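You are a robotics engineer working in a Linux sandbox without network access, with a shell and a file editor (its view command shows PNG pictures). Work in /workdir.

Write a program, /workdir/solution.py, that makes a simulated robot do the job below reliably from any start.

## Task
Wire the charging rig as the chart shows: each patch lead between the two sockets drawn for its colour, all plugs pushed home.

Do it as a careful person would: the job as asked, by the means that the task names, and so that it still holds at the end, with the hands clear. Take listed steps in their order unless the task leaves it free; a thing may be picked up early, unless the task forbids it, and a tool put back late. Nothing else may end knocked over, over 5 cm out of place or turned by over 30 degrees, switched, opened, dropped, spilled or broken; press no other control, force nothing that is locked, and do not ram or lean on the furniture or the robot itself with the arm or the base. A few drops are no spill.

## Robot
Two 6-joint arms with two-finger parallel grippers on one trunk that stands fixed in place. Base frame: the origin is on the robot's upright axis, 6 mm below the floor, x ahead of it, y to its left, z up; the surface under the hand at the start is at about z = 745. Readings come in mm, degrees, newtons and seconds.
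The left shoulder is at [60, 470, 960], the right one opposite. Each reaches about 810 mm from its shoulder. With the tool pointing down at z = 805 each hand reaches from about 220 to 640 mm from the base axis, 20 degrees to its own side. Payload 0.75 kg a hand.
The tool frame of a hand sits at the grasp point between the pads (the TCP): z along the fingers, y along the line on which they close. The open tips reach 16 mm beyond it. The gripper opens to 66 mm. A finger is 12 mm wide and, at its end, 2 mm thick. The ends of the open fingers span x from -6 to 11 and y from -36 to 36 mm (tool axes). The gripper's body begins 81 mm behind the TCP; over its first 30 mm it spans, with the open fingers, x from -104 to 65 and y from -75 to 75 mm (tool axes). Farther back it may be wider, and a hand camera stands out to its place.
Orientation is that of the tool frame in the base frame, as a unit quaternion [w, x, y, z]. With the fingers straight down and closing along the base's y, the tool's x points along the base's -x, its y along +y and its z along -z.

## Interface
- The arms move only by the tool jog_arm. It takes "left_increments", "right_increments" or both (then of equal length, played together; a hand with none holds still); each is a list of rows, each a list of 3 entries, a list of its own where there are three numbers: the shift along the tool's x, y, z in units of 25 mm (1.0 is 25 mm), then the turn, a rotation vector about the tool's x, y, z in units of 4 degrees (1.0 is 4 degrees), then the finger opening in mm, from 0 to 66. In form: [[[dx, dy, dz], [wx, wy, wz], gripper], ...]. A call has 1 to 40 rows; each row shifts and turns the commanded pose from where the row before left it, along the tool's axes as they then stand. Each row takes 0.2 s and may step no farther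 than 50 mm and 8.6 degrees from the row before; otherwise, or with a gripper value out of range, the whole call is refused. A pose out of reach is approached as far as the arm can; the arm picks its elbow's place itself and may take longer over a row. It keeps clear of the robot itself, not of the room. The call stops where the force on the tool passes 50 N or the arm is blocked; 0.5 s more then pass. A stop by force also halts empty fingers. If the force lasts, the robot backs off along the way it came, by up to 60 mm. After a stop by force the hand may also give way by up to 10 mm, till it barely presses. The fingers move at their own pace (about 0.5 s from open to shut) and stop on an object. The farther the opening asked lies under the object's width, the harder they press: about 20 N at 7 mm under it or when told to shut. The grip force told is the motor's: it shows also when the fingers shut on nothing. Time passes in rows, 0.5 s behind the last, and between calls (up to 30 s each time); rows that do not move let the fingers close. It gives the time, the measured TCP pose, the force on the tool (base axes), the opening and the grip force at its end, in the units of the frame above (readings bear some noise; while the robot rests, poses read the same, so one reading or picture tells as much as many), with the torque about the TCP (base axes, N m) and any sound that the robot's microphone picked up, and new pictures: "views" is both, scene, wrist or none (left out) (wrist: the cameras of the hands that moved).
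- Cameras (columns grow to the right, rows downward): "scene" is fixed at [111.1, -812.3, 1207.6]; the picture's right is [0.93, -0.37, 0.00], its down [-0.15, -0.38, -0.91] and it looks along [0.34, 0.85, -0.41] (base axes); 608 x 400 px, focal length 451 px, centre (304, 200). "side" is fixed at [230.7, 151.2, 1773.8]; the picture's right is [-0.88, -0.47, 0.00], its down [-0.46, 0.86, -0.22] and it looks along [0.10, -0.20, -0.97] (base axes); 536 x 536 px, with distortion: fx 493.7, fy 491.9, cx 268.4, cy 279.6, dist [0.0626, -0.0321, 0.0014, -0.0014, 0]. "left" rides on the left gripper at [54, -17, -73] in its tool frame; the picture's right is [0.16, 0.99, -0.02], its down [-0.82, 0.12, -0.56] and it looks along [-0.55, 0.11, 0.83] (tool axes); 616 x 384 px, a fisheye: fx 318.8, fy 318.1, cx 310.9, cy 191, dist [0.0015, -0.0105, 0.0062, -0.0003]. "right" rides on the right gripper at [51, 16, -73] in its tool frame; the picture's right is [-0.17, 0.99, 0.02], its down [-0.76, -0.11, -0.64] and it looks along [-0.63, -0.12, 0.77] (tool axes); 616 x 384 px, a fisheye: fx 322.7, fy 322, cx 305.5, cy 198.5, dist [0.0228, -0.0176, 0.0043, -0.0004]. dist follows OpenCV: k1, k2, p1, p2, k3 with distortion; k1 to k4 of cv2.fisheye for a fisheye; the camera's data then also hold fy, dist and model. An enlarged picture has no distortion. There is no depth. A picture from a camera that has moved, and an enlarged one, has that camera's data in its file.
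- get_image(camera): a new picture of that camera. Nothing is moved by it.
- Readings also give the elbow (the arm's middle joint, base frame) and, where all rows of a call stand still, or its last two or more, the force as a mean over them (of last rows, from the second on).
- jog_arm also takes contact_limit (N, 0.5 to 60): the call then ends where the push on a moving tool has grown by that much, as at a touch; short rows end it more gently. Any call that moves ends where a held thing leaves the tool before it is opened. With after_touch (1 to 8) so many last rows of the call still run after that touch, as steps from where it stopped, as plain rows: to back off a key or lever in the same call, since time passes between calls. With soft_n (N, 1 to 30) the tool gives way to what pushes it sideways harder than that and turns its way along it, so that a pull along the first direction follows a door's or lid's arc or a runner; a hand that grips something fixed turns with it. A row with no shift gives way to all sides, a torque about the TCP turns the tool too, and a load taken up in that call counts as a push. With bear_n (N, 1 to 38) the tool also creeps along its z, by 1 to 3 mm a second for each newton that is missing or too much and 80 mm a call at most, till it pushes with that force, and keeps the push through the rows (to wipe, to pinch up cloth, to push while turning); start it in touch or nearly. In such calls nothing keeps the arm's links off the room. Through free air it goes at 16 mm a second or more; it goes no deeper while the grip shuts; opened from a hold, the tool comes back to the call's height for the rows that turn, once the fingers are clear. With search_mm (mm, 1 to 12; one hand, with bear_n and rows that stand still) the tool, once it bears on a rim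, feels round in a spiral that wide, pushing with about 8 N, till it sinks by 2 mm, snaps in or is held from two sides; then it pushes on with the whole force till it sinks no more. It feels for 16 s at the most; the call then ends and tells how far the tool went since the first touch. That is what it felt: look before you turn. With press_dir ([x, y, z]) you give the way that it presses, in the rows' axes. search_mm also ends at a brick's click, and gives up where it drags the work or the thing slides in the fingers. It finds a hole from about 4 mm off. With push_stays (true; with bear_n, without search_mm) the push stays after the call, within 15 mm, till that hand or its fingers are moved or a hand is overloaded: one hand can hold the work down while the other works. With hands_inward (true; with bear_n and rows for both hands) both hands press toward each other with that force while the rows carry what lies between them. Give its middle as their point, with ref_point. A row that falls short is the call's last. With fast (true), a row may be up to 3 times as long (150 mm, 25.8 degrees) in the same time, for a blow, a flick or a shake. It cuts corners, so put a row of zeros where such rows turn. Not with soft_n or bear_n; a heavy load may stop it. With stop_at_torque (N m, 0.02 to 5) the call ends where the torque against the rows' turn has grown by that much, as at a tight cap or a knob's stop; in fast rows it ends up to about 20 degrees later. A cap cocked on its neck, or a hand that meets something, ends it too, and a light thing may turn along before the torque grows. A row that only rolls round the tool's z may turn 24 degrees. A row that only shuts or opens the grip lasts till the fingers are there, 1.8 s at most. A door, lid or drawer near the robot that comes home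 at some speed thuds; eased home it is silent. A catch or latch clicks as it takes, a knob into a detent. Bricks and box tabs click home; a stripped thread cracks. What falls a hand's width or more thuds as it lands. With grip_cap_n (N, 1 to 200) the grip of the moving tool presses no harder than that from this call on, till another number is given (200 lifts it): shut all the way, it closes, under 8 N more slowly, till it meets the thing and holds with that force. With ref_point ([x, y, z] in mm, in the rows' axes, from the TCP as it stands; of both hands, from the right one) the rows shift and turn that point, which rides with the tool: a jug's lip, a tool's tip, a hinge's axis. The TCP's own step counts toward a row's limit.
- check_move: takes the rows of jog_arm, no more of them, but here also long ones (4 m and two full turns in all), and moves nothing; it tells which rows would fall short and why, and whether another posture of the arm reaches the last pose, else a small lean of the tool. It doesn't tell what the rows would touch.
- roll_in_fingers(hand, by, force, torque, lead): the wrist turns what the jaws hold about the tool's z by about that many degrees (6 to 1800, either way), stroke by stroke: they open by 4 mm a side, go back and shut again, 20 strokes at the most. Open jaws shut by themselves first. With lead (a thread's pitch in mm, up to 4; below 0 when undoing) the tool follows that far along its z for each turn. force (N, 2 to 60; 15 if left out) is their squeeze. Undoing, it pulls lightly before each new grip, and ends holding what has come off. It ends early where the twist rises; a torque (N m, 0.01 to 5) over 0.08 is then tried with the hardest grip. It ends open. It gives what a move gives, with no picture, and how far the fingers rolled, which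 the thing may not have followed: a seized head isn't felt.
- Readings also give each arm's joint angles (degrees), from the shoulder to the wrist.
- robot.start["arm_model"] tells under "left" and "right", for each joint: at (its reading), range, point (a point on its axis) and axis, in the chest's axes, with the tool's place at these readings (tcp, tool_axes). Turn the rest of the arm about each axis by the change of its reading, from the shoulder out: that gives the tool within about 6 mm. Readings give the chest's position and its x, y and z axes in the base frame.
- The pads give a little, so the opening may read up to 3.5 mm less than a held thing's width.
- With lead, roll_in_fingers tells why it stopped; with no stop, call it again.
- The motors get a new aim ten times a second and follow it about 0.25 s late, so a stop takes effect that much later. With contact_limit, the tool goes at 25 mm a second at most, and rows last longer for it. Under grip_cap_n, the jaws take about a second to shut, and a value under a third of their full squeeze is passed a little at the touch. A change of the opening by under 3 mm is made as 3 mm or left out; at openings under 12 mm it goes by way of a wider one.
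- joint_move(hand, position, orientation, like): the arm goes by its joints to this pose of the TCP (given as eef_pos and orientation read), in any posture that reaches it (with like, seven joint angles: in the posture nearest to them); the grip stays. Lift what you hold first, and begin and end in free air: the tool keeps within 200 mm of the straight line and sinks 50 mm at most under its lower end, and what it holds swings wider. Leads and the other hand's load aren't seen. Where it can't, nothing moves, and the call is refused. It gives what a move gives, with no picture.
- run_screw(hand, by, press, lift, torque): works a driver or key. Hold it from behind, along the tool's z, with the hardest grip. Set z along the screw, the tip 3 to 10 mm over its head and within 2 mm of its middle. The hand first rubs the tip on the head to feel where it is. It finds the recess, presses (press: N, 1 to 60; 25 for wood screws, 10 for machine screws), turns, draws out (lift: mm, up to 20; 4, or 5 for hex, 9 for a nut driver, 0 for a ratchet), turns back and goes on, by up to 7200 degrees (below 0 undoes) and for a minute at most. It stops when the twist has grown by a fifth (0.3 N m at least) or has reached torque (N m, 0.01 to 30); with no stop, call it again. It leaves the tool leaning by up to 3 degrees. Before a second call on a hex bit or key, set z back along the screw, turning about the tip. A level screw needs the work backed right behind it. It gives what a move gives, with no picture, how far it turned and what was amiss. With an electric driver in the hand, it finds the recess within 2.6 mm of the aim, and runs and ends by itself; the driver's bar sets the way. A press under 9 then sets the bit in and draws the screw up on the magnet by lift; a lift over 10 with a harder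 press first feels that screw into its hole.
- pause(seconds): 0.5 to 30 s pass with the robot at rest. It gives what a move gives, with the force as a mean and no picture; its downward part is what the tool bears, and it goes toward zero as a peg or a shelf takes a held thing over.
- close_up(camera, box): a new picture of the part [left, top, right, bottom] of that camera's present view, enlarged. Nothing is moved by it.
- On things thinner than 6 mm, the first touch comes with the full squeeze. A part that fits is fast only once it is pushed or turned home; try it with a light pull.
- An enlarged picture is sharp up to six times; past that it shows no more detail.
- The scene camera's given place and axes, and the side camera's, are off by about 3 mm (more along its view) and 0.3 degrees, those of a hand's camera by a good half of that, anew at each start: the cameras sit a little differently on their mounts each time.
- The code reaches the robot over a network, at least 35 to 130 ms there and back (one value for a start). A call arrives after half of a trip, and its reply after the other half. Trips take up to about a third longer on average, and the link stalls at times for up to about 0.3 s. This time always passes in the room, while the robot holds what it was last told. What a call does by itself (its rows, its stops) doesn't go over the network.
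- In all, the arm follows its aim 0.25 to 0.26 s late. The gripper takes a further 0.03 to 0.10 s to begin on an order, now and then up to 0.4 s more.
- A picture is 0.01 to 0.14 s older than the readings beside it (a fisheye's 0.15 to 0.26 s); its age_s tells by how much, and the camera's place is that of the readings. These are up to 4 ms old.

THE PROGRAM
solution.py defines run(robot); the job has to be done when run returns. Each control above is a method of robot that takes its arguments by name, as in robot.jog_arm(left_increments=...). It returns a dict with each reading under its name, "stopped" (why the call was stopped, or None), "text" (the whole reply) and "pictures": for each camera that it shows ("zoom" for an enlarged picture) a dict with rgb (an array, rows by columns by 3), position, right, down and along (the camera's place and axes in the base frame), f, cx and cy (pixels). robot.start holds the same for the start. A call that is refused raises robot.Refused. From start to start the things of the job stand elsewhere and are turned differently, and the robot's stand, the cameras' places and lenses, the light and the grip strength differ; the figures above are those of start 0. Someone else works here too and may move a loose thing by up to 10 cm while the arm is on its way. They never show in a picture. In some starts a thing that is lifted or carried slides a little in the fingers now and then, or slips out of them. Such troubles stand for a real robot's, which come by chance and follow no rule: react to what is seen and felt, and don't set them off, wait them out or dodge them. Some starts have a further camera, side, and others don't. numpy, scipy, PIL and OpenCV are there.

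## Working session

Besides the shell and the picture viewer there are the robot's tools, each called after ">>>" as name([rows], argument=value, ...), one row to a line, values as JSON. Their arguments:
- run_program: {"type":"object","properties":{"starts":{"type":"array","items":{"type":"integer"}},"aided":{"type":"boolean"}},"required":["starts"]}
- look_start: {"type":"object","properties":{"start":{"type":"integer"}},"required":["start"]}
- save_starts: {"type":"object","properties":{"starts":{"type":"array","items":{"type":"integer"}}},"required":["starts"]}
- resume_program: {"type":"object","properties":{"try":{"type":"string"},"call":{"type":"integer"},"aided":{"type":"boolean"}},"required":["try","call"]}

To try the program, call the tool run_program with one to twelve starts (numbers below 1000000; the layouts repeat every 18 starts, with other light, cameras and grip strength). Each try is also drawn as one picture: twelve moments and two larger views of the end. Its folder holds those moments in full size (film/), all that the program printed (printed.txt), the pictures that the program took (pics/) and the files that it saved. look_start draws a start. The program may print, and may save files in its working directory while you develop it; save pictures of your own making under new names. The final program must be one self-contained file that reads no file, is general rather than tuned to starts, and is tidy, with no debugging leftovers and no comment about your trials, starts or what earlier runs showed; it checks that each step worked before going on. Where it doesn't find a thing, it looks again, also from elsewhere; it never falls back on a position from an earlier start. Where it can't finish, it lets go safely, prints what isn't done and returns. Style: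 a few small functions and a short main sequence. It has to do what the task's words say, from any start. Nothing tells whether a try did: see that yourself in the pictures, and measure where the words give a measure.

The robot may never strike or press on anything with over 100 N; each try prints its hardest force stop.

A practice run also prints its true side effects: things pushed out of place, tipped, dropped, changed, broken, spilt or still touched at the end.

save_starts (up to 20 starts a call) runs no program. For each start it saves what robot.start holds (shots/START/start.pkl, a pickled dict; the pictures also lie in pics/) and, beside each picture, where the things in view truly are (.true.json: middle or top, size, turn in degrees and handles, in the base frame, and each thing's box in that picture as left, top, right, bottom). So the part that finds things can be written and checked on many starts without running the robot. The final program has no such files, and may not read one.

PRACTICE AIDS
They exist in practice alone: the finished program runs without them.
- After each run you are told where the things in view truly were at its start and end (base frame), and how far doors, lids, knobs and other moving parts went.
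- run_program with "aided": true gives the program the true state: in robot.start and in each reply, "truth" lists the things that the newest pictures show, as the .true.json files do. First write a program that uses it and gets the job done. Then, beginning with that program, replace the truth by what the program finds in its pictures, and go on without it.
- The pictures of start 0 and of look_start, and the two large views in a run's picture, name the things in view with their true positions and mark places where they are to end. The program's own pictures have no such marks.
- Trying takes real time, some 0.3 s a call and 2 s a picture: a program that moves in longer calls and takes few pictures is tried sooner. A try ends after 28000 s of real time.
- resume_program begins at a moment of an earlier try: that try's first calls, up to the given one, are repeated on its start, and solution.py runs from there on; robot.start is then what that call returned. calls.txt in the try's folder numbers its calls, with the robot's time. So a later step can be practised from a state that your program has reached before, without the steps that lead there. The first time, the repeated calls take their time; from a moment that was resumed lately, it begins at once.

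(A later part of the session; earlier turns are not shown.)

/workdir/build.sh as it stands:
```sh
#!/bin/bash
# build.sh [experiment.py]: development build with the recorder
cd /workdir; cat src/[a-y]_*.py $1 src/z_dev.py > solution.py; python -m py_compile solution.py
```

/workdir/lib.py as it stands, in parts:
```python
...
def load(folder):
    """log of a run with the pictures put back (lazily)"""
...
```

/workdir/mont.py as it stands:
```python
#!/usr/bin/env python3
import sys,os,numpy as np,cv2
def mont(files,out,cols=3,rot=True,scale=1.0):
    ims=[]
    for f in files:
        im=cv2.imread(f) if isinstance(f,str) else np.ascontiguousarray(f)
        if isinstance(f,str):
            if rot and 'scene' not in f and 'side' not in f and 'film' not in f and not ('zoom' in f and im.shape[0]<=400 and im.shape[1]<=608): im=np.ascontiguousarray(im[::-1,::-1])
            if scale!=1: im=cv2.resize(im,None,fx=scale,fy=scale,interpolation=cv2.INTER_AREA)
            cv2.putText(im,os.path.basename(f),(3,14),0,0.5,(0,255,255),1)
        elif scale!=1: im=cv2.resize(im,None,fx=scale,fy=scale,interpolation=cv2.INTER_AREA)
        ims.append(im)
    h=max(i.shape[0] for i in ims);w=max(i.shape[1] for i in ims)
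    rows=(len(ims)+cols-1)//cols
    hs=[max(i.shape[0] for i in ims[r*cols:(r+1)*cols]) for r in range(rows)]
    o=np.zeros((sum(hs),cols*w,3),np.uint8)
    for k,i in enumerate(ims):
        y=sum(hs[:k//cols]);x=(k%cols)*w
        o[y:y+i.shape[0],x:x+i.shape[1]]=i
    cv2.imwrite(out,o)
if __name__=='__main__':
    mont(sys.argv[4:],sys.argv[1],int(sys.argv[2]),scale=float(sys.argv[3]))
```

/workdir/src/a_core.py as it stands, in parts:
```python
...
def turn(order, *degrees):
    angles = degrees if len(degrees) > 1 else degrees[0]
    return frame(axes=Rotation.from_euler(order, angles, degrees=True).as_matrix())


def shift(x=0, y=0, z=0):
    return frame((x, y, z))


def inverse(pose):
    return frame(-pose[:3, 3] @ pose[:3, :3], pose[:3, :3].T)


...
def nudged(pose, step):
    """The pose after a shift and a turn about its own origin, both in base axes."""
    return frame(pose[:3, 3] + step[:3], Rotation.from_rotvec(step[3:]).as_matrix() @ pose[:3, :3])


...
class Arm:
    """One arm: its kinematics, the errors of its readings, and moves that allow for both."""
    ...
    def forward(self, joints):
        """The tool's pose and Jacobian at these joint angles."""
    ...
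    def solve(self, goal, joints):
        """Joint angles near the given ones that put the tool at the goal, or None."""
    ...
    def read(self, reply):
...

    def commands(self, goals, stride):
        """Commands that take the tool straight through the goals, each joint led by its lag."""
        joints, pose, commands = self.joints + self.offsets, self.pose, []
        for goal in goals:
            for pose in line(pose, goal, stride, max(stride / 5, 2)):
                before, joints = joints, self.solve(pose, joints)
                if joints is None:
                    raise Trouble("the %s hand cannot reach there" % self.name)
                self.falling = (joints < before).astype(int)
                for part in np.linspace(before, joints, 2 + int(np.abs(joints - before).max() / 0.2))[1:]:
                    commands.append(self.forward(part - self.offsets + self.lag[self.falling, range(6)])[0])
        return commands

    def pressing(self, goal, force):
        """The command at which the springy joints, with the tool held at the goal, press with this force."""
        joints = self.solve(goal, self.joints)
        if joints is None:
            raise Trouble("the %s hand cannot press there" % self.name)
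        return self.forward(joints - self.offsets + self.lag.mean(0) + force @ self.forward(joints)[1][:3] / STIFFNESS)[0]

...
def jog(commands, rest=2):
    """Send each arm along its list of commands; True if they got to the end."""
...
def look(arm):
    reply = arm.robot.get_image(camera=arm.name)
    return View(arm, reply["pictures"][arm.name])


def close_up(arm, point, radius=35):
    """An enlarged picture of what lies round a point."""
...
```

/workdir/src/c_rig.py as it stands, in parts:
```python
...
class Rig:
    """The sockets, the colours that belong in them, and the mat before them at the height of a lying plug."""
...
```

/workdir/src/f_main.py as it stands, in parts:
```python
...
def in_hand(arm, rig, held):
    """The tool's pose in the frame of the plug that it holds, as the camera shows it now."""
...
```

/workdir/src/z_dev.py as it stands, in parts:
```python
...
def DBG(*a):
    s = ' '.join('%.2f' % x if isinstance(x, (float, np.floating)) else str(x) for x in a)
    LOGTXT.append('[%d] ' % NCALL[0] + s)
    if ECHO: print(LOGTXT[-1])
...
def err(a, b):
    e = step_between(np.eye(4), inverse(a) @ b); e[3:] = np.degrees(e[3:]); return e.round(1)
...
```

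View /workdir/runs/017_start0/film.png

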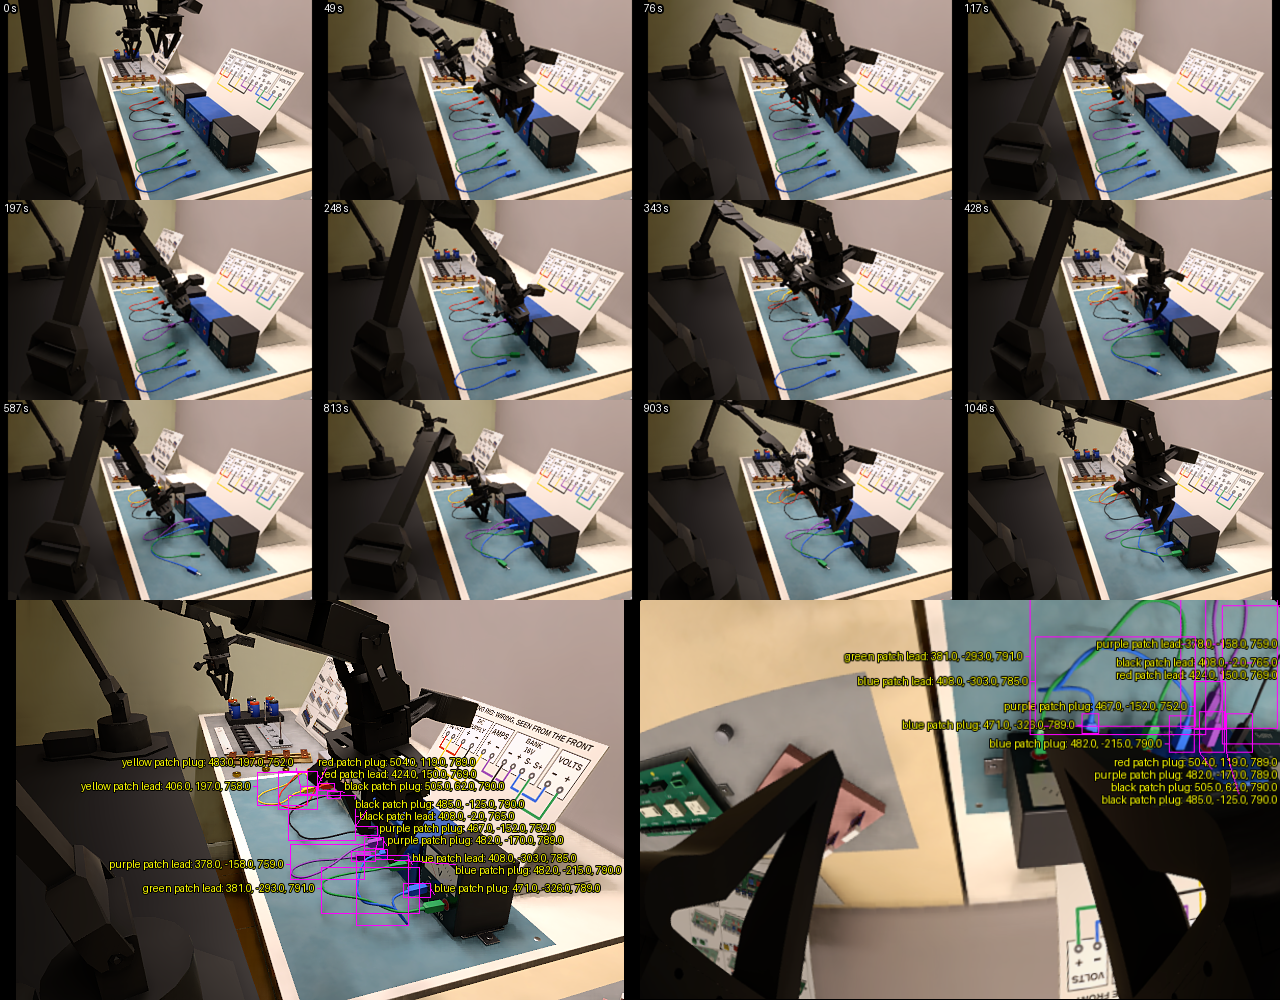

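```bash
cd /workdir && cat >> src/z_dev.py <<'EOF'
def resume(robot, folder, call):
    import glob
    d = '/workdir/runs/' + folder; log = pickle.load(open(d + '/log.pkl', 'rb'))
    n = max(k for k in (int(f.split('state')[-1][:-4]) for f in glob.glob(d + '/state[0-9]*.pkl')) if k <= call)
    cal, (colours, vacant), sockets = pickle.load(open(d + '/state%d.pkl' % n, 'rb'))
    rb = type('R', (), {})(); rb.start = log[0][2]
    for p in rb.start['pictures'].values(): p['rgb'] = np.zeros((384, 616, 3), np.uint8)
    arms = [Arm(rb, 'left'), Arm(rb, 'right')]
    for a, c in zip(arms, cal):
        a.offsets, a.mount, a.lag, a.command = c
        for name, kw, r in log[n + 1:call + 1]:
            for s, w, g in kw.get(a.name + '_increments', []):
                a.command = a.command @ nudged(np.eye(4), np.r_[np.array(s) * 25, np.radians(w) * 4]); a.opening = g
            if a.name + '_increments' in kw:
                a.read(r)
                if r['stopped'] or 'out of reach' in r['text']: a.command = a.forward(a.joints)[0]
        a.robot = robot; a.read(robot.start)
    rig = Rig(sockets, colours); rig.vacant = vacant
    try: fits = [f for f in pickle.load(open(d + '/fits.pkl', 'rb')) if f[0] == 'hand' and f[1] <= call]
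    except Exception: fits = []
    held = None
    if fits:
        k = fits[-1][1]; a = arms[log[k][1]['camera'] == 'right']; keep = a.joints
        a.read([r for _, kw, r in log[:k] if a.name + '_increments' in kw][-1]); held = inverse(fits[-1][3]) @ a.pose; a.read(robot.start)
    return arms, rig, held
EOF
cat > e7.py <<'EOF'

def run(robot):
    arms, rig, held = resume(robot, '017_start0', 120); arm = arms[1]; seat = rig.sockets[7]
    def rep(*a):
        J = arm.forward(arm.joints)[1]; q = arm.solve(arm.command, arm.joints)
        DBG(*a, err(seat, arm.pose @ inverse(held)), arm.force, arm.heard, np.degrees(q - arm.joints), -J.T @ np.r_[arm.force / 1000, robot.last[arm.name + '_ft_torque']])
    for force in (31, 35, 38):
        for w in (1, 2):
            now = seat @ shift((inverse(seat) @ arm.pose @ inverse(held))[0, 3])
            jog({arm: [arm.pressing(now @ turn('YZ', a * w, b * w) @ held, force * seat[:3, 0]) for a, b in ((1, 0), (0, 1), (-1, 0), (0, -1), (1, 0), (0, 0)) for _ in (0, 1)]}); rep('wiggle', force, w)
    look(arm); DBG([(t['centre'], t['yaw'], t['tilt']) for t in robot.last['truth'] if t['name'] == 'purple patch plug'])
    robot.close_up(camera='scene', box=[280, 150, 480, 290]); in_hand(arm, rig, held)
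EOF
./build.sh e7.py; grep -v "spot" runs/017_start0/dbg.txt | cut -c1-130 | tail -n +150 | grep "JOB\|snap\|home\|TROUBLE\|push 41\|cpu"
```

```text
[417] JOB red 0 left True [-37.1 218.2   0.    0.    0.    5. ] 26.00
[428] TROUBLE something lies under the fingers
[436] JOB green 9 right False [ -87.9 -242.8    0.     0.     0.   175. ] -5.00
[461] JOB blue 10 right True [ -91.  -319.1    0.     0.     0.   -60. ] 26.00
[485] push 41 [-4.6 -0.1  0.5 -0.4  0.1  0.1] [-39.3   4.6   1. ] 11.30 
[486] push 41 [-4.6 -0.   0.5 -0.3  0.1  0.3] [-38.6   4.1   0.6] 11.30 
[491] home [-5.6  0.3 -0.1 -0.1  0.4  0.7] 0.46
[497] JOB green 11 right True [-113.2 -276.2    0.     0.     0.   -70. ] 18.00
[507] TROUBLE the fingers did not close on the plug alone
[515] JOB black 6 right True [-69.  -20.5   0.    0.    0.  -55. ] 18.00
[539] push 41 [-5.   0.4  0.8 -0.3  0.2  0.5] [-40.9   0.   -6.6] 11.30 
[540] push 41 [-5.   0.4  0.6 -0.5  0.3  0.6] [-43.2  -1.   -5.2] 11.30 
[545] home [-7.1  0.7 -0.5 -1.2 -0.4 -2.5] 0.49
[551] JOB yellow 1 left True [-270.2  474.9    0.     0.     0.    95. ] 26.00
[554] TROUBLE the yellow plug is no longer where it was
[560] JOB red 0 left True [-38.2 221.4   0.    0.    0.   10. ] 26.00
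[586] push 41 [-6.   0.8  0.7  0.3  0.3 -0.2] [-45.2   3.1  -1.5] 11.30 
[587] push 41 [-6.   0.8  0.7  0.3  0.3 -0.2] [-44.7   2.4  -0.8] 11.30 
[592] home [-7.6 -0.4 -0.4  0.2  0.7  2.5] 0.49
[598] JOB yellow 1 left True [-36.5 267.6   0.    0.    0.   15. ] 26.00
[613] TROUBLE a move was cut short
[621] JOB green 11 right True [-104.2 -298.2    0.     0.     0.   -70. ] 18.00
[645] push 41 [-4.6 -0.4 -0.3 -0.2  0.3  0.2] [-34.2   7.3  -0.5] 11.30 
[646] push 41 [-4.6 -0.4 -0.3 -0.2  0.3  0.2] [-33.    6.8   0.6] 11.30 
[651] home [-5.4 -0.2  0.1  0.6 -0.2  1.1] 0.45
[657] JOB purple 5 right False [ -60.  -82.    0.   -0.   -0. -180.] -5.00
[665] TROUBLE a move was cut short
[673] JOB black 6 left False [ -0.8 131.2   0.    0.    0.  -20. ] 35.00
[676] TROUBLE the black plug is no longer where it was
[682] JOB black 6 left False [ -3.8 131.2   0.    0.    0.  -20. ] 35.00
[685] TROUBLE the black plug is no longer where it was
[687] cpu 130.75
```

>>> resume_program(try="017_start0", call=120, aided=true)

```text
start 0: the program ran to its end; ended at 215 s after 9 calls; force stops 0; side effects: rig purple lead b is still touched; picture: runs/018_start0/film.png
truly, at the start (base frame, mm): red patch lead middle [380.0, 96.0, 749.0]; red patch plug middle [471.0, 149.0, 752.0], turned -73.0 degrees; red patch plug middle [480.0, 95.0, 752.0], turned -74.0 degrees; yellow patch lead middle [392.0, 309.0, 748.0]; yellow patch plug middle [497.0, 294.0, 752.0], turned -112.0 degrees; yellow patch plug middle [478.0, 246.0, 752.0], turned -112.0 degrees; purple patch lead middle [338.0, -138.0, 748.0]; purple patch plug middle [439.0, -121.0, 752.0], turned -95.0 degrees; purple patch plug middle [434.0, -173.0, 752.0], turned -95.0 degrees; black patch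 lead middle [360.0, 9.0, 749.0]; black patch plug middle [458.0, -29.0, 752.0], turned -124.0 degrees; black patch plug middle [430.0, -74.0, 752.0], turned -127.0 degrees; blue patch lead middle [280.0, -362.0, 749.0]; blue patch plug middle [378.0, -331.0, 752.0], turned -87.0 degrees; blue patch plug middle [379.0, -383.0, 752.0], turned -89.0 degrees; green patch lead middle [296.0, -291.0, 748.0]
truly, at the end (base frame, mm): red patch lead middle [380.0, 96.0, 749.0]; red patch plug middle [471.0, 149.0, 752.0], turned -73.0 degrees; red patch plug middle [480.0, 95.0, 752.0], turned -74.0 degrees; yellow patch lead middle [392.0, 309.0, 748.0]; yellow patch plug middle [497.0, 294.0, 752.0], turned -112.0 degrees; yellow patch plug middle [478.0, 246.0, 752.0], turned -112.0 degrees; purple patch lead middle [370.0, -160.0, 762.0]; purple patch plug middle [439.0, -121.0, 752.0], turned -92.0 degrees; purple patch plug middle [488.0, -171.0, 790.0], turned -94.0 degrees; black patch lead middle [360.0, 9.0, 749.0]; black patch plug middle [458.0, -29.0, 752.0], turned -124.0 degrees; black patch plug middle [430.0, -74.0, 752.0], turned -127.0 degrees; blue patch lead middle [280.0, -362.0, 749.0]; blue patch plug middle [378.0, -331.0, 752.0], turned -87.0 degrees; blue patch plug middle [379.0, -383.0, 752.0], turned -89.0 degrees; green patch lead middle [296.0, -291.0, 748.0]
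```

```bash
cd /workdir && cat runs/018_start0/dbg.txt; python mont.py tmp/m.png 2 1 $(ls runs/018_start0/pics/*.png | tail -2)
```

```text
[1] wiggle 31 1 [-2.8 -0.9  0.2 -0.   0.5 -0.5] [-25.5   8.9  -6. ]  [-3.74 -1.34 -0.1  -3.85 -1.14  1.14] [-11.4   -5.49  -6.82  -3.63  -0.48   0.13]
[2] wiggle 31 2 [ 2.4 -0.5 -0.5  0.2  0.3 -0.3] [-18.5  12.5  -2.6] snap [-3.45 -1.63  0.23 -3.83 -0.75  1.56] [-10.76  -2.44  -2.93  -2.85   0.77  -0.01]
[3] wiggle 35 1 [ 2.5 -0.3 -0.4 -0.   0.8 -0.4] [-31.5   7.2  -4.8]  [-4.42 -1.35 -0.36 -4.56 -1.31  1.41] [-12.43  -5.85  -8.61  -4.15  -1.45   0.07]
[4] wiggle 35 2 [ 3.5 -0.3 -0.7 -0.1  0.7 -0.4] [-29.7   8.9   0.9]  [-4.42 -1.5  -0.18 -4.35 -1.4   1.28] [-12.57  -2.51  -6.01  -3.71  -0.87   0.04]
[5] wiggle 38 1 [ 3.5 -0.2 -0.5 -0.3  0.6 -0.1] [-32.3   7.5  -6.5]  [-4.92 -1.44 -0.47 -4.49 -1.45  1.46] [-12.78  -6.81  -9.25  -4.42  -1.47   0.04]
[6] wiggle 38 2 [ 4.3 -0.2 -0.8 -0.4  0.5 -0.5] [-35.2   7.3   0.3]  [-4.95 -1.63 -0.21 -4.28 -1.66  0.98] [-13.5   -3.67  -8.09  -4.28  -1.63   0.02]
[7] [([439.0, -121.0, 752.0], -92.0, 90), ([488.0, -171.0, 790.0], -94.0, 89)]
[9] hand [-2.3  0.7 -0.8  0.9 -1.2  1.4] 0.28 11.30
[9] cpu 0.75
```

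View /workdir/tmp/m.png

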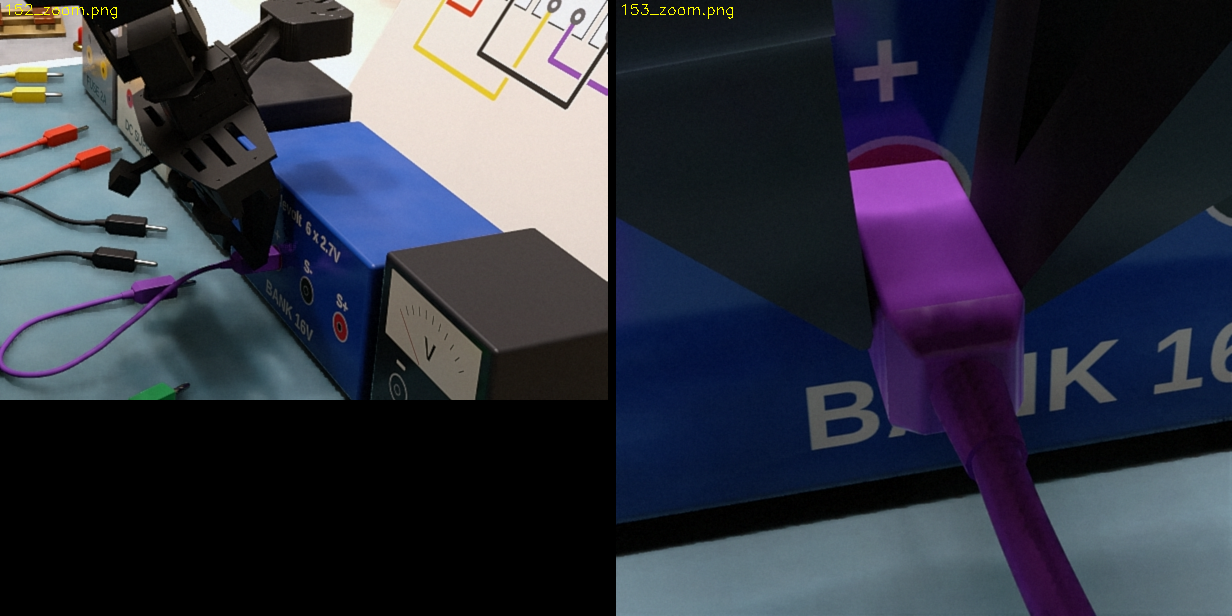

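```bash
cd /workdir && cat > e7.py <<'EOF'

def run(robot):
    global STIFFNESS
    arms, rig, held = resume(robot, '017_start0', 120); arm = arms[1]; seat = rig.sockets[7] @ shift(0, -0.9, 0.2)
    def rep(*a):
        q = arm.solve(arm.command, arm.joints)
        DBG(*a, err(seat, arm.pose @ inverse(held)), arm.force, arm.heard, np.degrees(q - arm.joints))
    def here(): return seat @ shift((inverse(seat) @ arm.pose @ inverse(held))[0, 3])
    for name, K, pat in (('k5', [140, 500, 350, 70, 70, 12], [(0, 0, 1)]), ('old', [140, 200, 350, 45, 70, 14], [(0, 0, 1)]), ('k53', [140, 300, 220, 70, 100, 12], [(0, 0, 1)]),
                         ('yaw', [140, 500, 350, 70, 350, 12], [(0, 1.5, 1), (0, -1.5, 1), (0, 1.5, 1), (0, 0, 1)]), ('pulse', [140, 500, 350, 70, 120, 12], [(0, 0, 1), (0, 0, .3), (0, 0, 1)])):
        STIFFNESS = np.array(K) * 1000
        for force in (16, 24, 28, 32, 36, 40, 44):
            now = here()
            jog({arm: [arm.pressing(now @ turn('YZ', a, b) @ held, f * force * seat[:3, 0]) for a, b, f in pat for _ in (0, 1)]}); rep(name, force)
            if arm.heard: break
        jog({arm: [arm.pressing(arm.pose, np.zeros(3))]}); rep('relax'); in_hand(arm, rig, held)
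        STIFFNESS = np.array([140, 500, 350, 70, 120, 12]) * 1000
        for force in (12, 18, 22, 26, 30, 34):
            jog({arm: [arm.pressing(here() @ held, -force * seat[:3, 0])]})
            if (inverse(seat) @ here())[0, 3] < -7: break
        rep('pulled', force)
        jog({arm: [arm.pressing(here() @ held, np.zeros(3))]})
EOF
./build.sh e7.py
```

```text
(no output)
```

>>> resume_program(try="017_start0", call=120)

```text
start 0: the program ran to its end; ended at 284 s after 60 calls; force stops 2, the hardest at 50 N; side effects: rig purple lead b is still touched; picture: runs/019_start0/film.png
truly, at the start (base frame, mm): red patch lead middle [380.0, 96.0, 749.0]; red patch plug middle [471.0, 149.0, 752.0], turned -73.0 degrees; red patch plug middle [480.0, 95.0, 752.0], turned -74.0 degrees; yellow patch lead middle [392.0, 309.0, 748.0]; yellow patch plug middle [497.0, 294.0, 752.0], turned -112.0 degrees; yellow patch plug middle [478.0, 246.0, 752.0], turned -112.0 degrees; purple patch lead middle [338.0, -138.0, 748.0]; purple patch plug middle [439.0, -121.0, 752.0], turned -95.0 degrees; purple patch plug middle [434.0, -173.0, 752.0], turned -95.0 degrees; black patch lead middle [360.0, 9.0, 749.0]; black patch plug middle [458.0, -29.0, 752.0], turned -124.0 degrees; black patch plug middle [430.0, -74.0, 752.0], turned -127.0 degrees; blue patch lead middle [280.0, -362.0, 749.0]; blue patch plug middle [378.0, -331.0, 752.0], turned -87.0 degrees; blue patch plug middle [379.0, -383.0, 752.0], turned -89.0 degrees; green patch lead middle [296.0, -291.0, 748.0]
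truly, at the end (base frame, mm): red patch lead middle [380.0, 96.0, 749.0]; red patch plug middle [471.0, 149.0, 752.0], turned -73.0 degrees; red patch plug middle [480.0, 95.0, 752.0], turned -74.0 degrees; yellow patch lead middle [392.0, 309.0, 748.0]; yellow patch plug middle [497.0, 294.0, 752.0], turned -112.0 degrees; yellow patch plug middle [478.0, 246.0, 752.0], turned -112.0 degrees; purple patch lead middle [353.0, -151.0, 759.0]; purple patch plug middle [439.0, -121.0, 752.0], turned -91.0 degrees; purple patch plug middle [459.0, -168.0, 787.0], turned -95.0 degrees; black patch lead middle [360.0, 9.0, 749.0]; black patch plug middle [458.0, -29.0, 752.0], turned -124.0 degrees; black patch plug middle [430.0, -74.0, 752.0], turned -127.0 degrees; blue patch lead middle [280.0, -362.0, 749.0]; blue patch plug middle [378.0, -331.0, 752.0], turned -87.0 degrees; blue patch plug middle [379.0, -383.0, 752.0], turned -89.0 degrees; green patch lead middle [296.0, -291.0, 748.0]
```

```bash
cd /workdir && cat runs/019_start0/dbg.txt
```

```text
[1] k5 16 [-4.9 -0.1  0.3 -0.1  0.2  0.2] [-21.   -4.7  -4.5]  [-1.96 -0.87 -0.16 -2.   -1.04  0.95]
[2] k5 24 [-4.6 -0.   0.2  0.1  0.2  0.1] [-27.7  -1.4  -4.3]  [-2.99 -0.98 -0.46 -2.72 -1.29  0.9 ]
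[3] k5 28 [-4.5  0.1  0.   0.1  0.3  0.1] [-30.8  -0.9  -1.6]  [-3.52 -1.05 -0.56 -3.31 -1.55  1.13]
[4] k5 32 [-4.4  0.4  0.1  0.2  0.3  0.2] [-34.9  -1.7  -1.4]  [-4.03 -1.07 -0.78 -3.69 -1.56  1.27]
[5] k5 36 [-4.4  0.5  0.1  0.2  0.3  0.2] [-36.9  -2.   -1.7]  [-4.59 -1.12 -0.94 -4.02 -1.75  1.25]
[6] k5 40 [-4.4  0.4  0.1  0.2  0.3  0.1] [-39.8   0.1  -3. ]  [-5.14 -1.18 -1.08 -4.35 -1.96  1.13]
[7] k5 44 [-4.4  0.8  0.1  0.3  0.2  0.2] [-41.9  -1.4  -2.2]  [-5.7  -1.19 -1.36 -4.51 -1.92  1.04]
[8] relax [-4.3 -0.1  0.3  0.1  0.2  0.3] [1.4 0.4 1.6]  [ 0.18 -0.64  0.3  -0.12 -0.24  0.39]
[9] hand [-0.7  0.3 -1.3 -1.2  2.5  0.9] 0.29 11.30
[10] pulled 12 [-7.2  0.2  0.1 -0.3  0.5  0. ] [ 4.9 -4.8  4.1]  [ 1.52 -0.43  0.88  0.12 -0.46  0.79]
[12] old 16 [-4.6  0.3  0.2 -0.3 -0.   0.7] [-10.9   5.   -5.9]  [-1.81 -1.41  0.22 -2.5  -0.96  1.5 ]
[13] old 24 [-4.2  0.4  0.3 -0.1 -0.1  0.5] [-27.7  -1.   -5.9]  [-3.11 -1.41 -0.59 -3.16 -1.14  0.68]
[14] old 28 [-4.1  0.6  0.2 -0.1 -0.1  0.6] [-32.   -0.1  -6. ]  [-3.65 -1.47 -0.9  -3.68 -1.12  0.74]
[15] old 32 [-3.9  0.8  0.1 -0.1 -0.1  0.6] [-36.4  -1.2  -4.2]  [-4.2  -1.63 -1.01 -4.21 -1.32  0.75]
[16] old 36 [-3.8  0.9  0.1 -0.1 -0.2  0.6] [-40.4   1.5  -6.2]  [-4.79 -1.74 -1.24 -4.5  -1.44  0.5 ]
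[17] old 40 [-3.7  1.   0.2 -0.1 -0.4  0.7] [-44.4   1.   -6.6]  [-5.37 -1.85 -1.47 -4.8  -1.53  0.39]
[18] old 44 [-3.6  1.   0.1 -0.2 -0.5  0.8] [-45.1   1.9  -6.1]  [-5.97 -1.99 -1.66 -4.99 -1.74  0.18]
[19] relax [-2.8  0.1  0.2 -0.3 -0.6  0.8] [-2.8 -4.   0.6]  [ 0.2  -0.72  0.39  0.01 -0.24  0.21]
[20] hand [-0.9  0.6 -1.1  0.8  2.5  0.9] 0.30 11.30
[23] pulled 22 [-8.9  1.  -0.4 -0.3  0.3 -0.3] [12.9 -4.7  3.6]  [ 2.45 -0.25  0.99  1.47 -0.3  -0.29]
[25] k53 16 [-6.4  0.8  0.1 -0.2 -0.1  0.1] [-8.7  5.8 -7.5]  [-1.93 -1.37  0.02 -1.59 -0.95  0.73]
[26] k53 24 [-4.2  0.7  0.5  0.1 -0.2  0.3] [-22.2   0.7  -8.6]  [-2.95 -1.28 -0.96 -2.1  -0.63  0.61]
[27] k53 28 [-4.   0.8  0.4  0.2 -0.   0.2] [-31.1  -3.4  -8. ]  [-3.63 -1.22 -1.42 -2.69 -0.88  0.56]
[28] k53 32 [-3.9  0.9  0.3  0.2  0.1  0.1] [-39.1  -4.2  -8.4]  [-4.16 -1.33 -1.58 -3.24 -1.12  0.66]
[29] k53 36 [-3.9  0.9  0.3  0.2  0.1 -0. ] [-40.8  -3.8  -7. ]  [-4.73 -1.42 -1.82 -3.56 -1.29  0.53]
[30] k53 40 [-3.9  1.2  0.3  0.2  0.2  0.1] [-42.8  -4.6  -6. ]  [-5.24 -1.54 -1.97 -4.14 -1.47  0.89]
[31] STOP stopped in row 3 (right hand): the force on the tool passed its limit at 50 N (the readings are from after the stop); the commanded pose is now the measured one t: 234.2
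[31] k53 44 [-3.9  0.1  0.5  0.   0.1 -0.2] [-3.4 -3.3  2.8]  [0. 0. 0. 0. 0. 0.]
[32] relax [-4.   0.2  0.4  0.1 -0.   0.1] [1.8 4.1 3.1]  [ 0.13 -0.65  0.19 -0.01  0.1   0.28]
[33] hand [-1.4  0.6 -0.4  1.   1.8  0.5] 0.29 11.00
[35] pulled 18 [-8.7  0.8  0.   0.   0.1 -0.2] [13.8 -1.7  2.5]  [ 2.12 -0.23  0.69  1.33  0.11 -0.35]
[37] yaw 16 [-5.2 -0.2  0.8  0.4 -0.4  0.5] [-5.7  6.2 -7.2]  [-1.57 -0.85 -0.33 -1.34  0.58  0.79]
[38] yaw 24 [-4.5  0.2  0.8  0.3 -0.1  0.8] [-22.7   3.4   0.1]  [-2.91 -0.72 -0.99 -2.23  0.39  1.07]
[39] yaw 28 [-3.1  0.3  0.3  0.5 -0.1  0.6] [-24.2   5.6   0.1]  [-3.33 -0.85 -1.12 -2.65  0.6   0.95]
[40] yaw 32 [-2.8  0.4  0.4  0.2 -0.1  0.6] [-30.7   2.1  -0.2]  [-4.1  -0.92 -1.22 -2.79  0.11  0.7 ]
[41] yaw 36 [-1.6  0.8  0.3 -0.  -0.2  1. ] [-28.3   5.3  -1.3]  [-4.58 -1.1  -1.16 -3.19  0.02  1.3 ]
[42] yaw 40 [-1.1  0.7  0.3  0.1 -0.1  0.7] [-35.3   3.9  -2.5]  [-5.21 -1.12 -1.39 -3.45 -0.11  0.82]
[43] yaw 44 [-0.7  1.   0.2 -0.2 -0.3  0.9] [-33.2   4.4  -3.6]  [-5.86 -1.23 -1.51 -3.48 -0.28  0.87]
[44] relax [-0.7  0.2  0.5 -0.3 -0.3  0.7] [-6.1 -4.4  4.5]  [ 0.14 -0.67  0.4  -0.17 -0.4   0.1 ]
[45] hand [-3.5  0.9 -0.8  1.   2.3  0.2] 0.30 11.30
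[48] pulled 22 [-26.4  16.5  -4.6   0.2   1.3   1.6] [ 1.3  2.2 -0.2]  [ 0.19 -0.26  0.42  0.21  0.16 -0.03]
[50] pulse 16 [-16.7 -11.2  -3.7  -0.2  -0.3  -0.7] [ 1.   1.9 -5.3]  [-0.06 -1.59  0.02 -0.83  0.27  0.76]
[51] pulse 24 [-13.1  -4.5   2.1   0.5  -0.1  -0.4] [-22.5   0.   -0.9]  [-2.32 -0.49 -1.05 -2.36 -0.11  0.51]
[52] pulse 28 [-13.   -4.3   2.1   0.5   0.   -0.3] [-33.9  -4.4   1.6]  [-3.17 -0.22 -1.78 -2.67 -0.17  0.25]
[53] pulse 32 [-12.8  -3.9   2.2   0.7  -0.1  -0.7] [-31.6   1.    0. ]  [-3.78 -0.3  -1.9  -2.79 -0.26 -0.46]
[54] pulse 36 [-12.7  -3.9   2.    0.8  -0.1  -0.8] [-38.3   0.5   2.1]  [-4.34 -0.39 -2.04 -3.1  -0.39 -0.61]
[55] pulse 40 [-12.7  -3.6   2.    0.5  -0.1  -0.3] [-40.8  -4.3   1.6]  [-4.89 -0.43 -2.21 -3.46 -0.46 -0.01]
[56] STOP stopped in row 8 (right hand): the force on the tool passed its limit at 50 N (the readings are from after the stop); the commanded pose is now the measured one t: 279.7
[56] pulse 44 [-13.1  -3.1   1.3   0.6   0.3  -0.7] [-2.  -2.3 -0.6]  [0. 0. 0. 0. 0. 0.]
[57] relax [-13.1  -3.    1.6   0.7   0.   -0.9] [ 0.6 -1.4 -0.8]  [ 0.03 -0.69  0.3   0.26 -0.16 -0.31]
[58] hand [-2.1 -0.2  0.3 -0.6 -2.9 -1.5] 0.32 11.30
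[59] pulled 12 [-24.7   9.4   1.4   0.3   0.2   1. ] [ 0.2 -0.3 -0.2]  [ 0.12 -0.02  0.25  0.58  0.09 -0.32]
[60] cpu 3.31
```

```bash
cd /workdir && cat > e7.py <<'EOF'

def run(robot):
    arms, rig, held = resume(robot, '017_start0', 120); arm = arms[1]; seat = rig.sockets[7] @ shift(0, -0.9, 0.2)
    def rep(*a):
        q = arm.solve(arm.command, arm.joints)
        DBG(*a, err(seat, arm.pose @ inverse(held)), arm.force, arm.heard, np.degrees(q - arm.joints))
    def here(): return seat @ shift((inverse(seat) @ arm.pose @ inverse(held))[0, 3])
    for name, pitch, side in (('p-2', -2.5, (0, 0)), ('p+2', 2.5, (0, 0)), ('up', 0, (0, .4)), ('down', 0, (0, -.4)), ('left', 0, (.5, 0)), ('right', 0, (-.5, 0)), ('pos', 0, None)):
        for force in (12, 24, 30, 35):
            now = here() @ turn('y', pitch)
            if side: jog({arm: [arm.pressing(now @ held, force * seat[:3, :3] @ (1, *side))]})
            else: jog({arm: [arm.pressing(now @ shift(force / 3) @ held, np.zeros(3))]})
            rep(name, force)
            if arm.heard: break
        jog({arm: [arm.pressing(arm.pose, np.zeros(3))]}); in_hand(arm, rig, held)
        for force in (3, 5, 7, 9, 11, 13):
            jog({arm: [arm.pressing(here() @ shift(-force) @ held, np.zeros(3))]})
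            if (inverse(seat) @ here())[0, 3] < -6: break
        rep('pulled', force)
EOF
./build.sh e7.py
```

```text
(no output)
```

>>> resume_program(try="017_start0", call=120)

```text
start 0: the program ran to its end; ended at 267 s after 64 calls; force stops 0; side effects: rig purple lead b is still touched; picture: runs/020_start0/film.png
truly, at the start (base frame, mm): red patch lead middle [380.0, 96.0, 749.0]; red patch plug middle [471.0, 149.0, 752.0], turned -73.0 degrees; red patch plug middle [480.0, 95.0, 752.0], turned -74.0 degrees; yellow patch lead middle [392.0, 309.0, 748.0]; yellow patch plug middle [497.0, 294.0, 752.0], turned -112.0 degrees; yellow patch plug middle [478.0, 246.0, 752.0], turned -112.0 degrees; purple patch lead middle [338.0, -138.0, 748.0]; purple patch plug middle [439.0, -121.0, 752.0], turned -95.0 degrees; purple patch plug middle [434.0, -173.0, 752.0], turned -95.0 degrees; black patch lead middle [360.0, 9.0, 749.0]; black patch plug middle [458.0, -29.0, 752.0], turned -124.0 degrees; black patch plug middle [430.0, -74.0, 752.0], turned -127.0 degrees; blue patch lead middle [280.0, -362.0, 749.0]; blue patch plug middle [378.0, -331.0, 752.0], turned -87.0 degrees; blue patch plug middle [379.0, -383.0, 752.0], turned -89.0 degrees; green patch lead middle [296.0, -291.0, 748.0]
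truly, at the end (base frame, mm): red patch lead middle [380.0, 96.0, 749.0]; red patch plug middle [471.0, 149.0, 752.0], turned -73.0 degrees; red patch plug middle [480.0, 95.0, 752.0], turned -74.0 degrees; yellow patch lead middle [392.0, 309.0, 748.0]; yellow patch plug middle [497.0, 294.0, 752.0], turned -112.0 degrees; yellow patch plug middle [478.0, 246.0, 752.0], turned -112.0 degrees; purple patch lead middle [365.0, -159.0, 763.0]; purple patch plug middle [439.0, -121.0, 752.0], turned -91.0 degrees; purple patch plug middle [480.0, -170.0, 791.0], turned -94.0 degrees; black patch lead middle [360.0, 9.0, 749.0]; black patch plug middle [458.0, -29.0, 752.0], turned -124.0 degrees; black patch plug middle [430.0, -74.0, 752.0], turned -127.0 degrees; blue patch lead middle [280.0, -362.0, 749.0]; blue patch plug middle [378.0, -331.0, 752.0], turned -87.0 degrees; blue patch plug middle [379.0, -383.0, 752.0], turned -89.0 degrees; green patch lead middle [296.0, -291.0, 748.0]
```

```bash
cd /workdir && cat runs/020_start0/dbg.txt | cut -c1-140
```

```text
[1] p-2 12 [-3.  -0.3  0.5  0.3 -2.  -0.7] [-9.8  4.4 -2.7]  [-1.2  -1.04  0.63 -2.44 -0.77  1.  ]
[2] p-2 24 [-2.4 -0.1  0.5  0.  -2.2 -0.2] [-23.5   0.8  -4.5]  [-2.97 -1.04 -0.18 -3.01 -0.71  1.06]
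[3] p-2 30 [-2.1  0.   0.5  0.  -2.2 -0.2] [-27.7   3.3  -4.6]  [-3.83 -1.1  -0.46 -3.47 -0.75  0.99]
[4] p-2 35 [-1.6 -0.1  0.6  0.3 -2.3 -0.4] [-33.6   4.3  -3.1]  [-4.46 -1.1  -0.82 -3.68 -0.5   0.57]
[6] hand [-0.5  0.7 -1.5  0.6  3.8  1.4] 0.28 11.30
[12] pulled 13 [-2.4 -0.5  0.2  0.3 -1.   0.3] [27.1 14.7 -9.9]  [ 1.19 -1.64  1.74  0.75  0.57  0.79]
[13] p+2 12 [-2.2  0.  -0.7  0.   2.3  0.3] [-15.9  -4.6  -4.7]  [-1.5  -0.86 -0.38 -0.8   0.13  0.16]
[14] p+2 24 [-1.9  0.3 -0.8 -0.2  2.6  0.3] [-26.   -2.   -7.4]  [-3.11 -1.18 -0.41 -2.34 -0.59  0.71]
[15] p+2 30 [-1.9  0.4 -0.8 -0.1  2.6  0.2] [-29.8  -0.2  -6.1]  [-3.92 -1.21 -0.74 -2.89 -0.55  0.58]
[16] p+2 35 [-1.8  0.5 -0.9 -0.1  2.6  0.2] [-33.2   1.4  -4.7]  [-4.6  -1.3  -0.9  -3.32 -0.61  0.59]
[18] hand [-0.9  0.4  0.   0.2 -1.1  1. ] 0.29 11.30
[24] pulled 13 [-12.9   0.1  -1.9  -0.3   0.   -0. ] [ 5.8  4.  -3.7]  [ 0.3  -1.31  1.11 -0.29 -0.46  0.65]
[25] up 12 [-11.4  -0.4  -0.9  -0.3  -0.1   0.3] [-4.3  5.2 -7.7]  [-1.39 -1.41 -0.06 -1.21 -0.39  0.66]
[26] up 24 [-7.6 -0.5  0.7 -0.2 -0.2  0.5] [-19.1   3.4  -9.7]  [-2.78 -1.76 -0.56 -2.53 -0.47  1.14]
[27] up 30 [-6.5 -0.1  1.5  0.  -0.1  0.4] [-29.9  -1.9 -12.9]  [-3.78 -1.59 -1.43 -3.26 -0.37  0.87]
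[28] up 35 [-6.4  0.1  1.5  0.  -0.1  0.4] [-35.   -0.8 -12.9]  [-4.57 -1.69 -1.88 -3.68 -0.41  0.68]
[30] hand [-1.3  0.8 -1.7  0.6  4.5  1.4] 0.31 11.30
[31] pulled 3 [-6.5 -0.6  1.7 -0.  -0.1  0. ] [ 2.  -1.3 -2.2]  [ 0.42 -0.74  0.81 -0.4  -0.37  0.89]
[32] down 12 [-6.4 -0.4  1.6  0.2  0.2  0.2] [-13.6  -2.4  -3.5]  [-1.31 -0.27  0.05 -1.67 -0.23  1.18]
[33] down 24 [-6.2 -0.3  1.5  0.1  0.2  0.1] [-23.6   0.3  -0.1]  [-2.97 -0.23 -0.06 -2.43 -0.51  1.05]
[34] down 30 [-6.1 -0.2  1.3  0.1  0.3  0.2] [-30.1   1.8   1.1]  [-3.75 -0.18 -0.12 -3.09 -0.59  1.42]
[35] down 35 [-6.1 -0.1  1.3  0.1  0.3  0.2] [-29.9   5.    2.4]  [-4.44 -0.12 -0.23 -3.42 -0.63  1.4 ]
[37] hand [-1.4  0.9 -1.7  0.3  4.   1.4] 0.30 11.30
[38] pulled 3 [-6.4 -0.5  1.4  0.1  0.  -0.3] [ 4.   2.7 -3.1]  [ 0.4  -0.82  0.97 -0.6  -0.55  0.74]
[39] left 12 [-6.3 -0.1  1.4  0.2 -0.1 -0.6] [-8.2 -2.2 -5.5]  [-0.58 -0.78 -0.34 -0.95 -0.68 -0.4 ]
[40] left 24 [-5.9  0.2  1.5  0.1  0.  -0.3] [-20.8  -9.8  -5.7]  [-1.19 -1.07 -0.89 -2.06 -1.14  0.27]
[41] left 30 [-5.8  0.4  1.4 -0.1  0.1 -0.2] [-32.  -14.9  -4.2]  [-1.55 -1.24 -1.13 -2.64 -1.47  0.54]
[42] left 35 [-5.6  0.4  1.2 -0.3  0.3 -0.4] [-37.1 -14.4  -1.8]  [-1.84 -1.49 -1.1  -3.34 -2.07  0.83]
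[44] hand [-1.5  0.7 -1.7  0.9  3.6  1.2] 0.31 11.30
[47] pulled 7 [-6.1 -0.3  1.4 -0.4 -0.4 -0.3] [10.9  4.7 -0.3]  [ 0.49 -1.36  1.78  0.09 -1.01  0.57]
[48] right 12 [-5.5 -0.   1.1 -0.3 -0.1  0.2] [-10.1   5.3  -0.2]  [-2.5  -0.75  0.36 -1.27 -0.45  0.58]
[49] right 24 [-4.8  0.1  1.2  0.1 -0.2  0.2] [-24.3  10.6  -1.7]  [-5.03 -0.7  -0.14 -2.27  0.12  0.25]
[50] right 30 [-4.7  0.2  1.2 -0.1 -0.3  0.3] [-27.   16.2  -0.8]  [-6.42 -0.71 -0.3  -2.77  0.05  0.22]
[51] STOP stopped in row 3 (right hand): the arm was blocked; the commanded pose is now the measured one t: 252.4
[51] right 35 [-4.8 -0.3  1.2 -0.2 -0.3  0.3] [-2.7 -3.9  0.1]  [0. 0. 0. 0. 0. 0.]
[53] hand [-1.4  0.5 -1.5  0.3  3.2  0.8] 0.31 11.30
[56] pulled 7 [-6.  -0.4  1.   0.4 -0.9  0.1] [13.1  7.3 -1.6]  [ 0.58 -0.89  0.55  1.    0.68 -0.35]
[57] pos 12 [-6.  -0.2  1.1  0.4 -0.2  0.1] [-5.6 -4.5 -3.8]  [-0.16  0.04 -0.88  0.38  0.59 -0.66]
[58] pos 24 [-5.8 -0.   1.1  0.2  0.3 -0.1] [-13.1  -8.5  -2.4]  [-0.44  0.23 -0.97 -0.41 -0.05 -0.41]
[59] pos 30 [-5.6  0.3  1.3  0.1  0.6 -0.1] [-21.1 -11.8   1.7]  [-0.61  0.34 -1.06 -0.67 -0.32 -0.32]
[60] pos 35 [-5.5  0.3  1.2  0.   0.6 -0.2] [-22.6 -13.    3.2]  [-0.82  0.46 -1.32 -0.46 -0.39 -0.69]
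[62] hand [-1.7  0.5 -1.4  1.2  3.4  0.7] 0.31 11.30
[64] pulled 5 [-6.1  0.1  1.1  0.2 -0.6 -0. ] [11.1  7.3  0.1]  [ 0.45 -0.92  0.81  0.37  0.1   0.06]
[64] cpu 4.34
```

```bash
cd /workdir && python - <<'EOF'
s=open('src/a_core.py').read()
s=s.replace('''    def commands(self, goals, stride):
        """Commands that take the tool straight through the goals, each joint led by its lag."""
        joints, pose, commands = self.joints + self.offsets, self.pose, []
''','''    def commands(self, goals, stride, force=(0, 0, 0)):
        """Commands that take the tool straight through the goals while it presses with a force.

        Each joint is led by its lag, and by as much as it gives under that force.
        """
        joints, pose, commands = self.joints + self.offsets, self.pose, []
        lead = force @ self.forward(joints)[1][:3] / STIFFNESS - self.offsets
''').replace("self.forward(part - self.offsets + self.lag","self.forward(part + lead + self.lag")
open('src/a_core.py','w').write(s)
EOF
cat > e7.py <<'EOF'

def run(robot):
    call, ai, k = {120: (120, 1, 7), 194: (194, 0, 1), 154: (154, 1, 9), 231: (231, 0, 2)}[[n for n, (_, _, r) in enumerate(pickle.load(open('/workdir/runs/017_start0/log.pkl', 'rb'))) if n in (120, 194, 154, 231) and abs(r['t'] - robot.start['t']) < 10][0]]
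    arms, rig, held = resume(robot, '017_start0', call); arm = arms[ai]; seat = rig.sockets[k]
    def rep(*a):
        q = arm.solve(arm.command, arm.joints)
        DBG(*a, err(seat, arm.pose @ inverse(held)), arm.force, arm.heard, np.degrees(q - arm.joints))
    def here(): return seat @ shift((inverse(seat) @ arm.pose @ inverse(held))[0, 3])
    for force in (14, 18, 22, 25, 28, 31, 34, 37):
        now = here()
        jog({arm: arm.commands([now @ turn('x', r) @ held for r in (4, -4, 4, -4, 0)], 10, force * seat[:3, 0])}); rep('roll', force)
        if arm.heard: break
    jog({arm: [arm.pressing(arm.pose, np.zeros(3))]}); rep('relax'); in_hand(arm, rig, held)
EOF
./build.sh e7.py
```

```text
(no output)
```

>>> resume_program(try="017_start0", call=120)

```text
start 0: the program ran to its end; ended at 205 s after 4 calls; force stops 0; side effects: rig purple lead b is still touched; picture: runs/021_start0/film.png
truly, at the start (base frame, mm): red patch lead middle [380.0, 96.0, 749.0]; red patch plug middle [471.0, 149.0, 752.0], turned -73.0 degrees; red patch plug middle [480.0, 95.0, 752.0], turned -74.0 degrees; yellow patch lead middle [392.0, 309.0, 748.0]; yellow patch plug middle [497.0, 294.0, 752.0], turned -112.0 degrees; yellow patch plug middle [478.0, 246.0, 752.0], turned -112.0 degrees; purple patch lead middle [338.0, -138.0, 748.0]; purple patch plug middle [439.0, -121.0, 752.0], turned -95.0 degrees; purple patch plug middle [434.0, -173.0, 752.0], turned -95.0 degrees; black patch lead middle [360.0, 9.0, 749.0]; black patch plug middle [458.0, -29.0, 752.0], turned -124.0 degrees; black patch plug middle [430.0, -74.0, 752.0], turned -127.0 degrees; blue patch lead middle [280.0, -362.0, 749.0]; blue patch plug middle [378.0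, -331.0, 752.0], turned -87.0 degrees; blue patch plug middle [379.0, -383.0, 752.0], turned -89.0 degrees; green patch lead middle [296.0, -291.0, 748.0]
truly, at the end (base frame, mm): red patch lead middle [380.0, 96.0, 749.0]; red patch plug middle [471.0, 149.0, 752.0], turned -73.0 degrees; red patch plug middle [480.0, 95.0, 752.0], turned -74.0 degrees; yellow patch lead middle [392.0, 309.0, 748.0]; yellow patch plug middle [497.0, 294.0, 752.0], turned -112.0 degrees; yellow patch plug middle [478.0, 246.0, 752.0], turned -112.0 degrees; purple patch lead middle [370.0, -160.0, 762.0]; purple patch plug middle [439.0, -121.0, 752.0], turned -92.0 degrees; purple patch plug middle [488.0, -171.0, 790.0], turned -94.0 degrees; black patch lead middle [360.0, 9.0, 749.0]; black patch plug middle [458.0, -29.0, 752.0], turned -124.0 degrees; black patch plug middle [430.0, -74.0, 752.0], turned -127.0 degrees; blue patch lead middle [280.0, -362.0, 749.0]; blue patch plug middle [378.0, -331.0, 752.0], turned -87.0 degrees; blue patch plug middle [379.0, -383.0, 752.0], turned -89.0 degrees; green patch lead middle [296.0, -291.0, 748.0]
```

>>> resume_program(try="017_start0", call=194)

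```text
start 0: the program ran to its end; ended at 313 s after 4 calls; force stops 0; side effects: rig yellow lead a is still touched; picture: runs/022_start0/film.png
truly, at the start (base frame, mm): red patch lead middle [380.0, 96.0, 749.0]; red patch plug middle [471.0, 149.0, 752.0], turned -73.0 degrees; red patch plug middle [480.0, 95.0, 752.0], turned -74.0 degrees; yellow patch lead middle [392.0, 309.0, 748.0]; yellow patch plug middle [497.0, 294.0, 752.0], turned -112.0 degrees; yellow patch plug middle [478.0, 246.0, 752.0], turned -112.0 degrees; purple patch lead middle [338.0, -138.0, 748.0]; purple patch plug middle [439.0, -121.0, 752.0], turned -95.0 degrees; purple patch plug middle [434.0, -173.0, 752.0], turned -95.0 degrees; black patch lead middle [360.0, 9.0, 749.0]; black patch plug middle [458.0, -29.0, 752.0], turned -124.0 degrees; black patch plug middle [430.0, -74.0, 752.0], turned -127.0 degrees; blue patch lead middle [280.0, -362.0, 749.0]; blue patch plug middle [378.0, -331.0, 752.0], turned -87.0 degrees; blue patch plug middle [379.0, -383.0, 752.0], turned -89.0 degrees; green patch lead middle [296.0, -291.0, 748.0]
truly, at the end (base frame, mm): red patch lead middle [380.0, 96.0, 749.0]; red patch plug middle [471.0, 149.0, 752.0], turned -73.0 degrees; red patch plug middle [480.0, 95.0, 752.0], turned -74.0 degrees; yellow patch lead middle [404.0, 203.0, 760.0]; yellow patch plug middle [513.0, 189.0, 790.0], turned -95.0 degrees; yellow patch plug middle [474.0, 239.0, 752.0], turned -57.0 degrees; purple patch lead middle [366.0, -159.0, 763.0]; purple patch plug middle [439.0, -121.0, 752.0], turned -93.0 degrees; purple patch plug middle [481.0, -171.0, 791.0], turned -93.0 degrees; black patch lead middle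 [360.0, 9.0, 749.0]; black patch plug middle [458.0, -29.0, 752.0], turned -124.0 degrees; black patch plug middle [430.0, -74.0, 752.0], turned -127.0 degrees; blue patch lead middle [280.0, -355.0, 748.0]; blue patch plug middle [378.0, -329.0, 752.0], turned -93.0 degrees; blue patch plug middle [379.0, -383.0, 752.0], turned -89.0 degrees; green patch lead middle [364.0, -254.0, 763.0]
```

```bash
cd /workdir && cat runs/02[12]_start0/dbg.txt | cut -c1-140
```

```text
[1] roll 14 [-2.  -0.9 -0.1 -0.1 -0.2  0.2] [-7.3  7.5 -0.3]  [-1.63 -1.8   0.37 -1.21 -0.69  0.47]
[2] roll 18 [ 1.8 -0.5 -0.4 -0.3 -0.1  0. ] [-9.5  6.9 -0.1] snap [-2.16 -2.13  0.73 -1.74 -1.18  0.67]
[3] relax [ 1.5 -0.8 -0.2 -0.3 -0.2 -0.1] [-0.1 -3.9 -1.6]  [ 0.06 -0.69  0.4  -0.11 -0.38  0.08]
[4] hand [-0.8  0.6 -0.5  0.9  0.9  0.8] 0.29 11.30
[4] cpu 0.84
[1] roll 14 [-4.7  1.6 -0.4 -0.1 -0.6 -0.6] [-2.8 -3.9 -8.6]  [-0.92 -0.41  0.18 -1.31  0.51  1.19]
[2] roll 18 [ 0.4  1.3 -0.5 -0.4 -0.4 -0.4] [-9.  -2.8 -9.2] snap [-1.31 -0.35 -0.21 -2.01  0.45  1.25]
[3] relax [ 0.4  1.2 -0.5 -0.4 -0.4 -0.3] [ 4.1 -1.8 -4.2]  [ 0.09 -0.31  0.22 -0.44 -0.21  0.22]
[4] hand [-1.7 -0.8  0.4 -0.8  1.4 -0.7] 0.32 11.30
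[4] cpu 0.82
```

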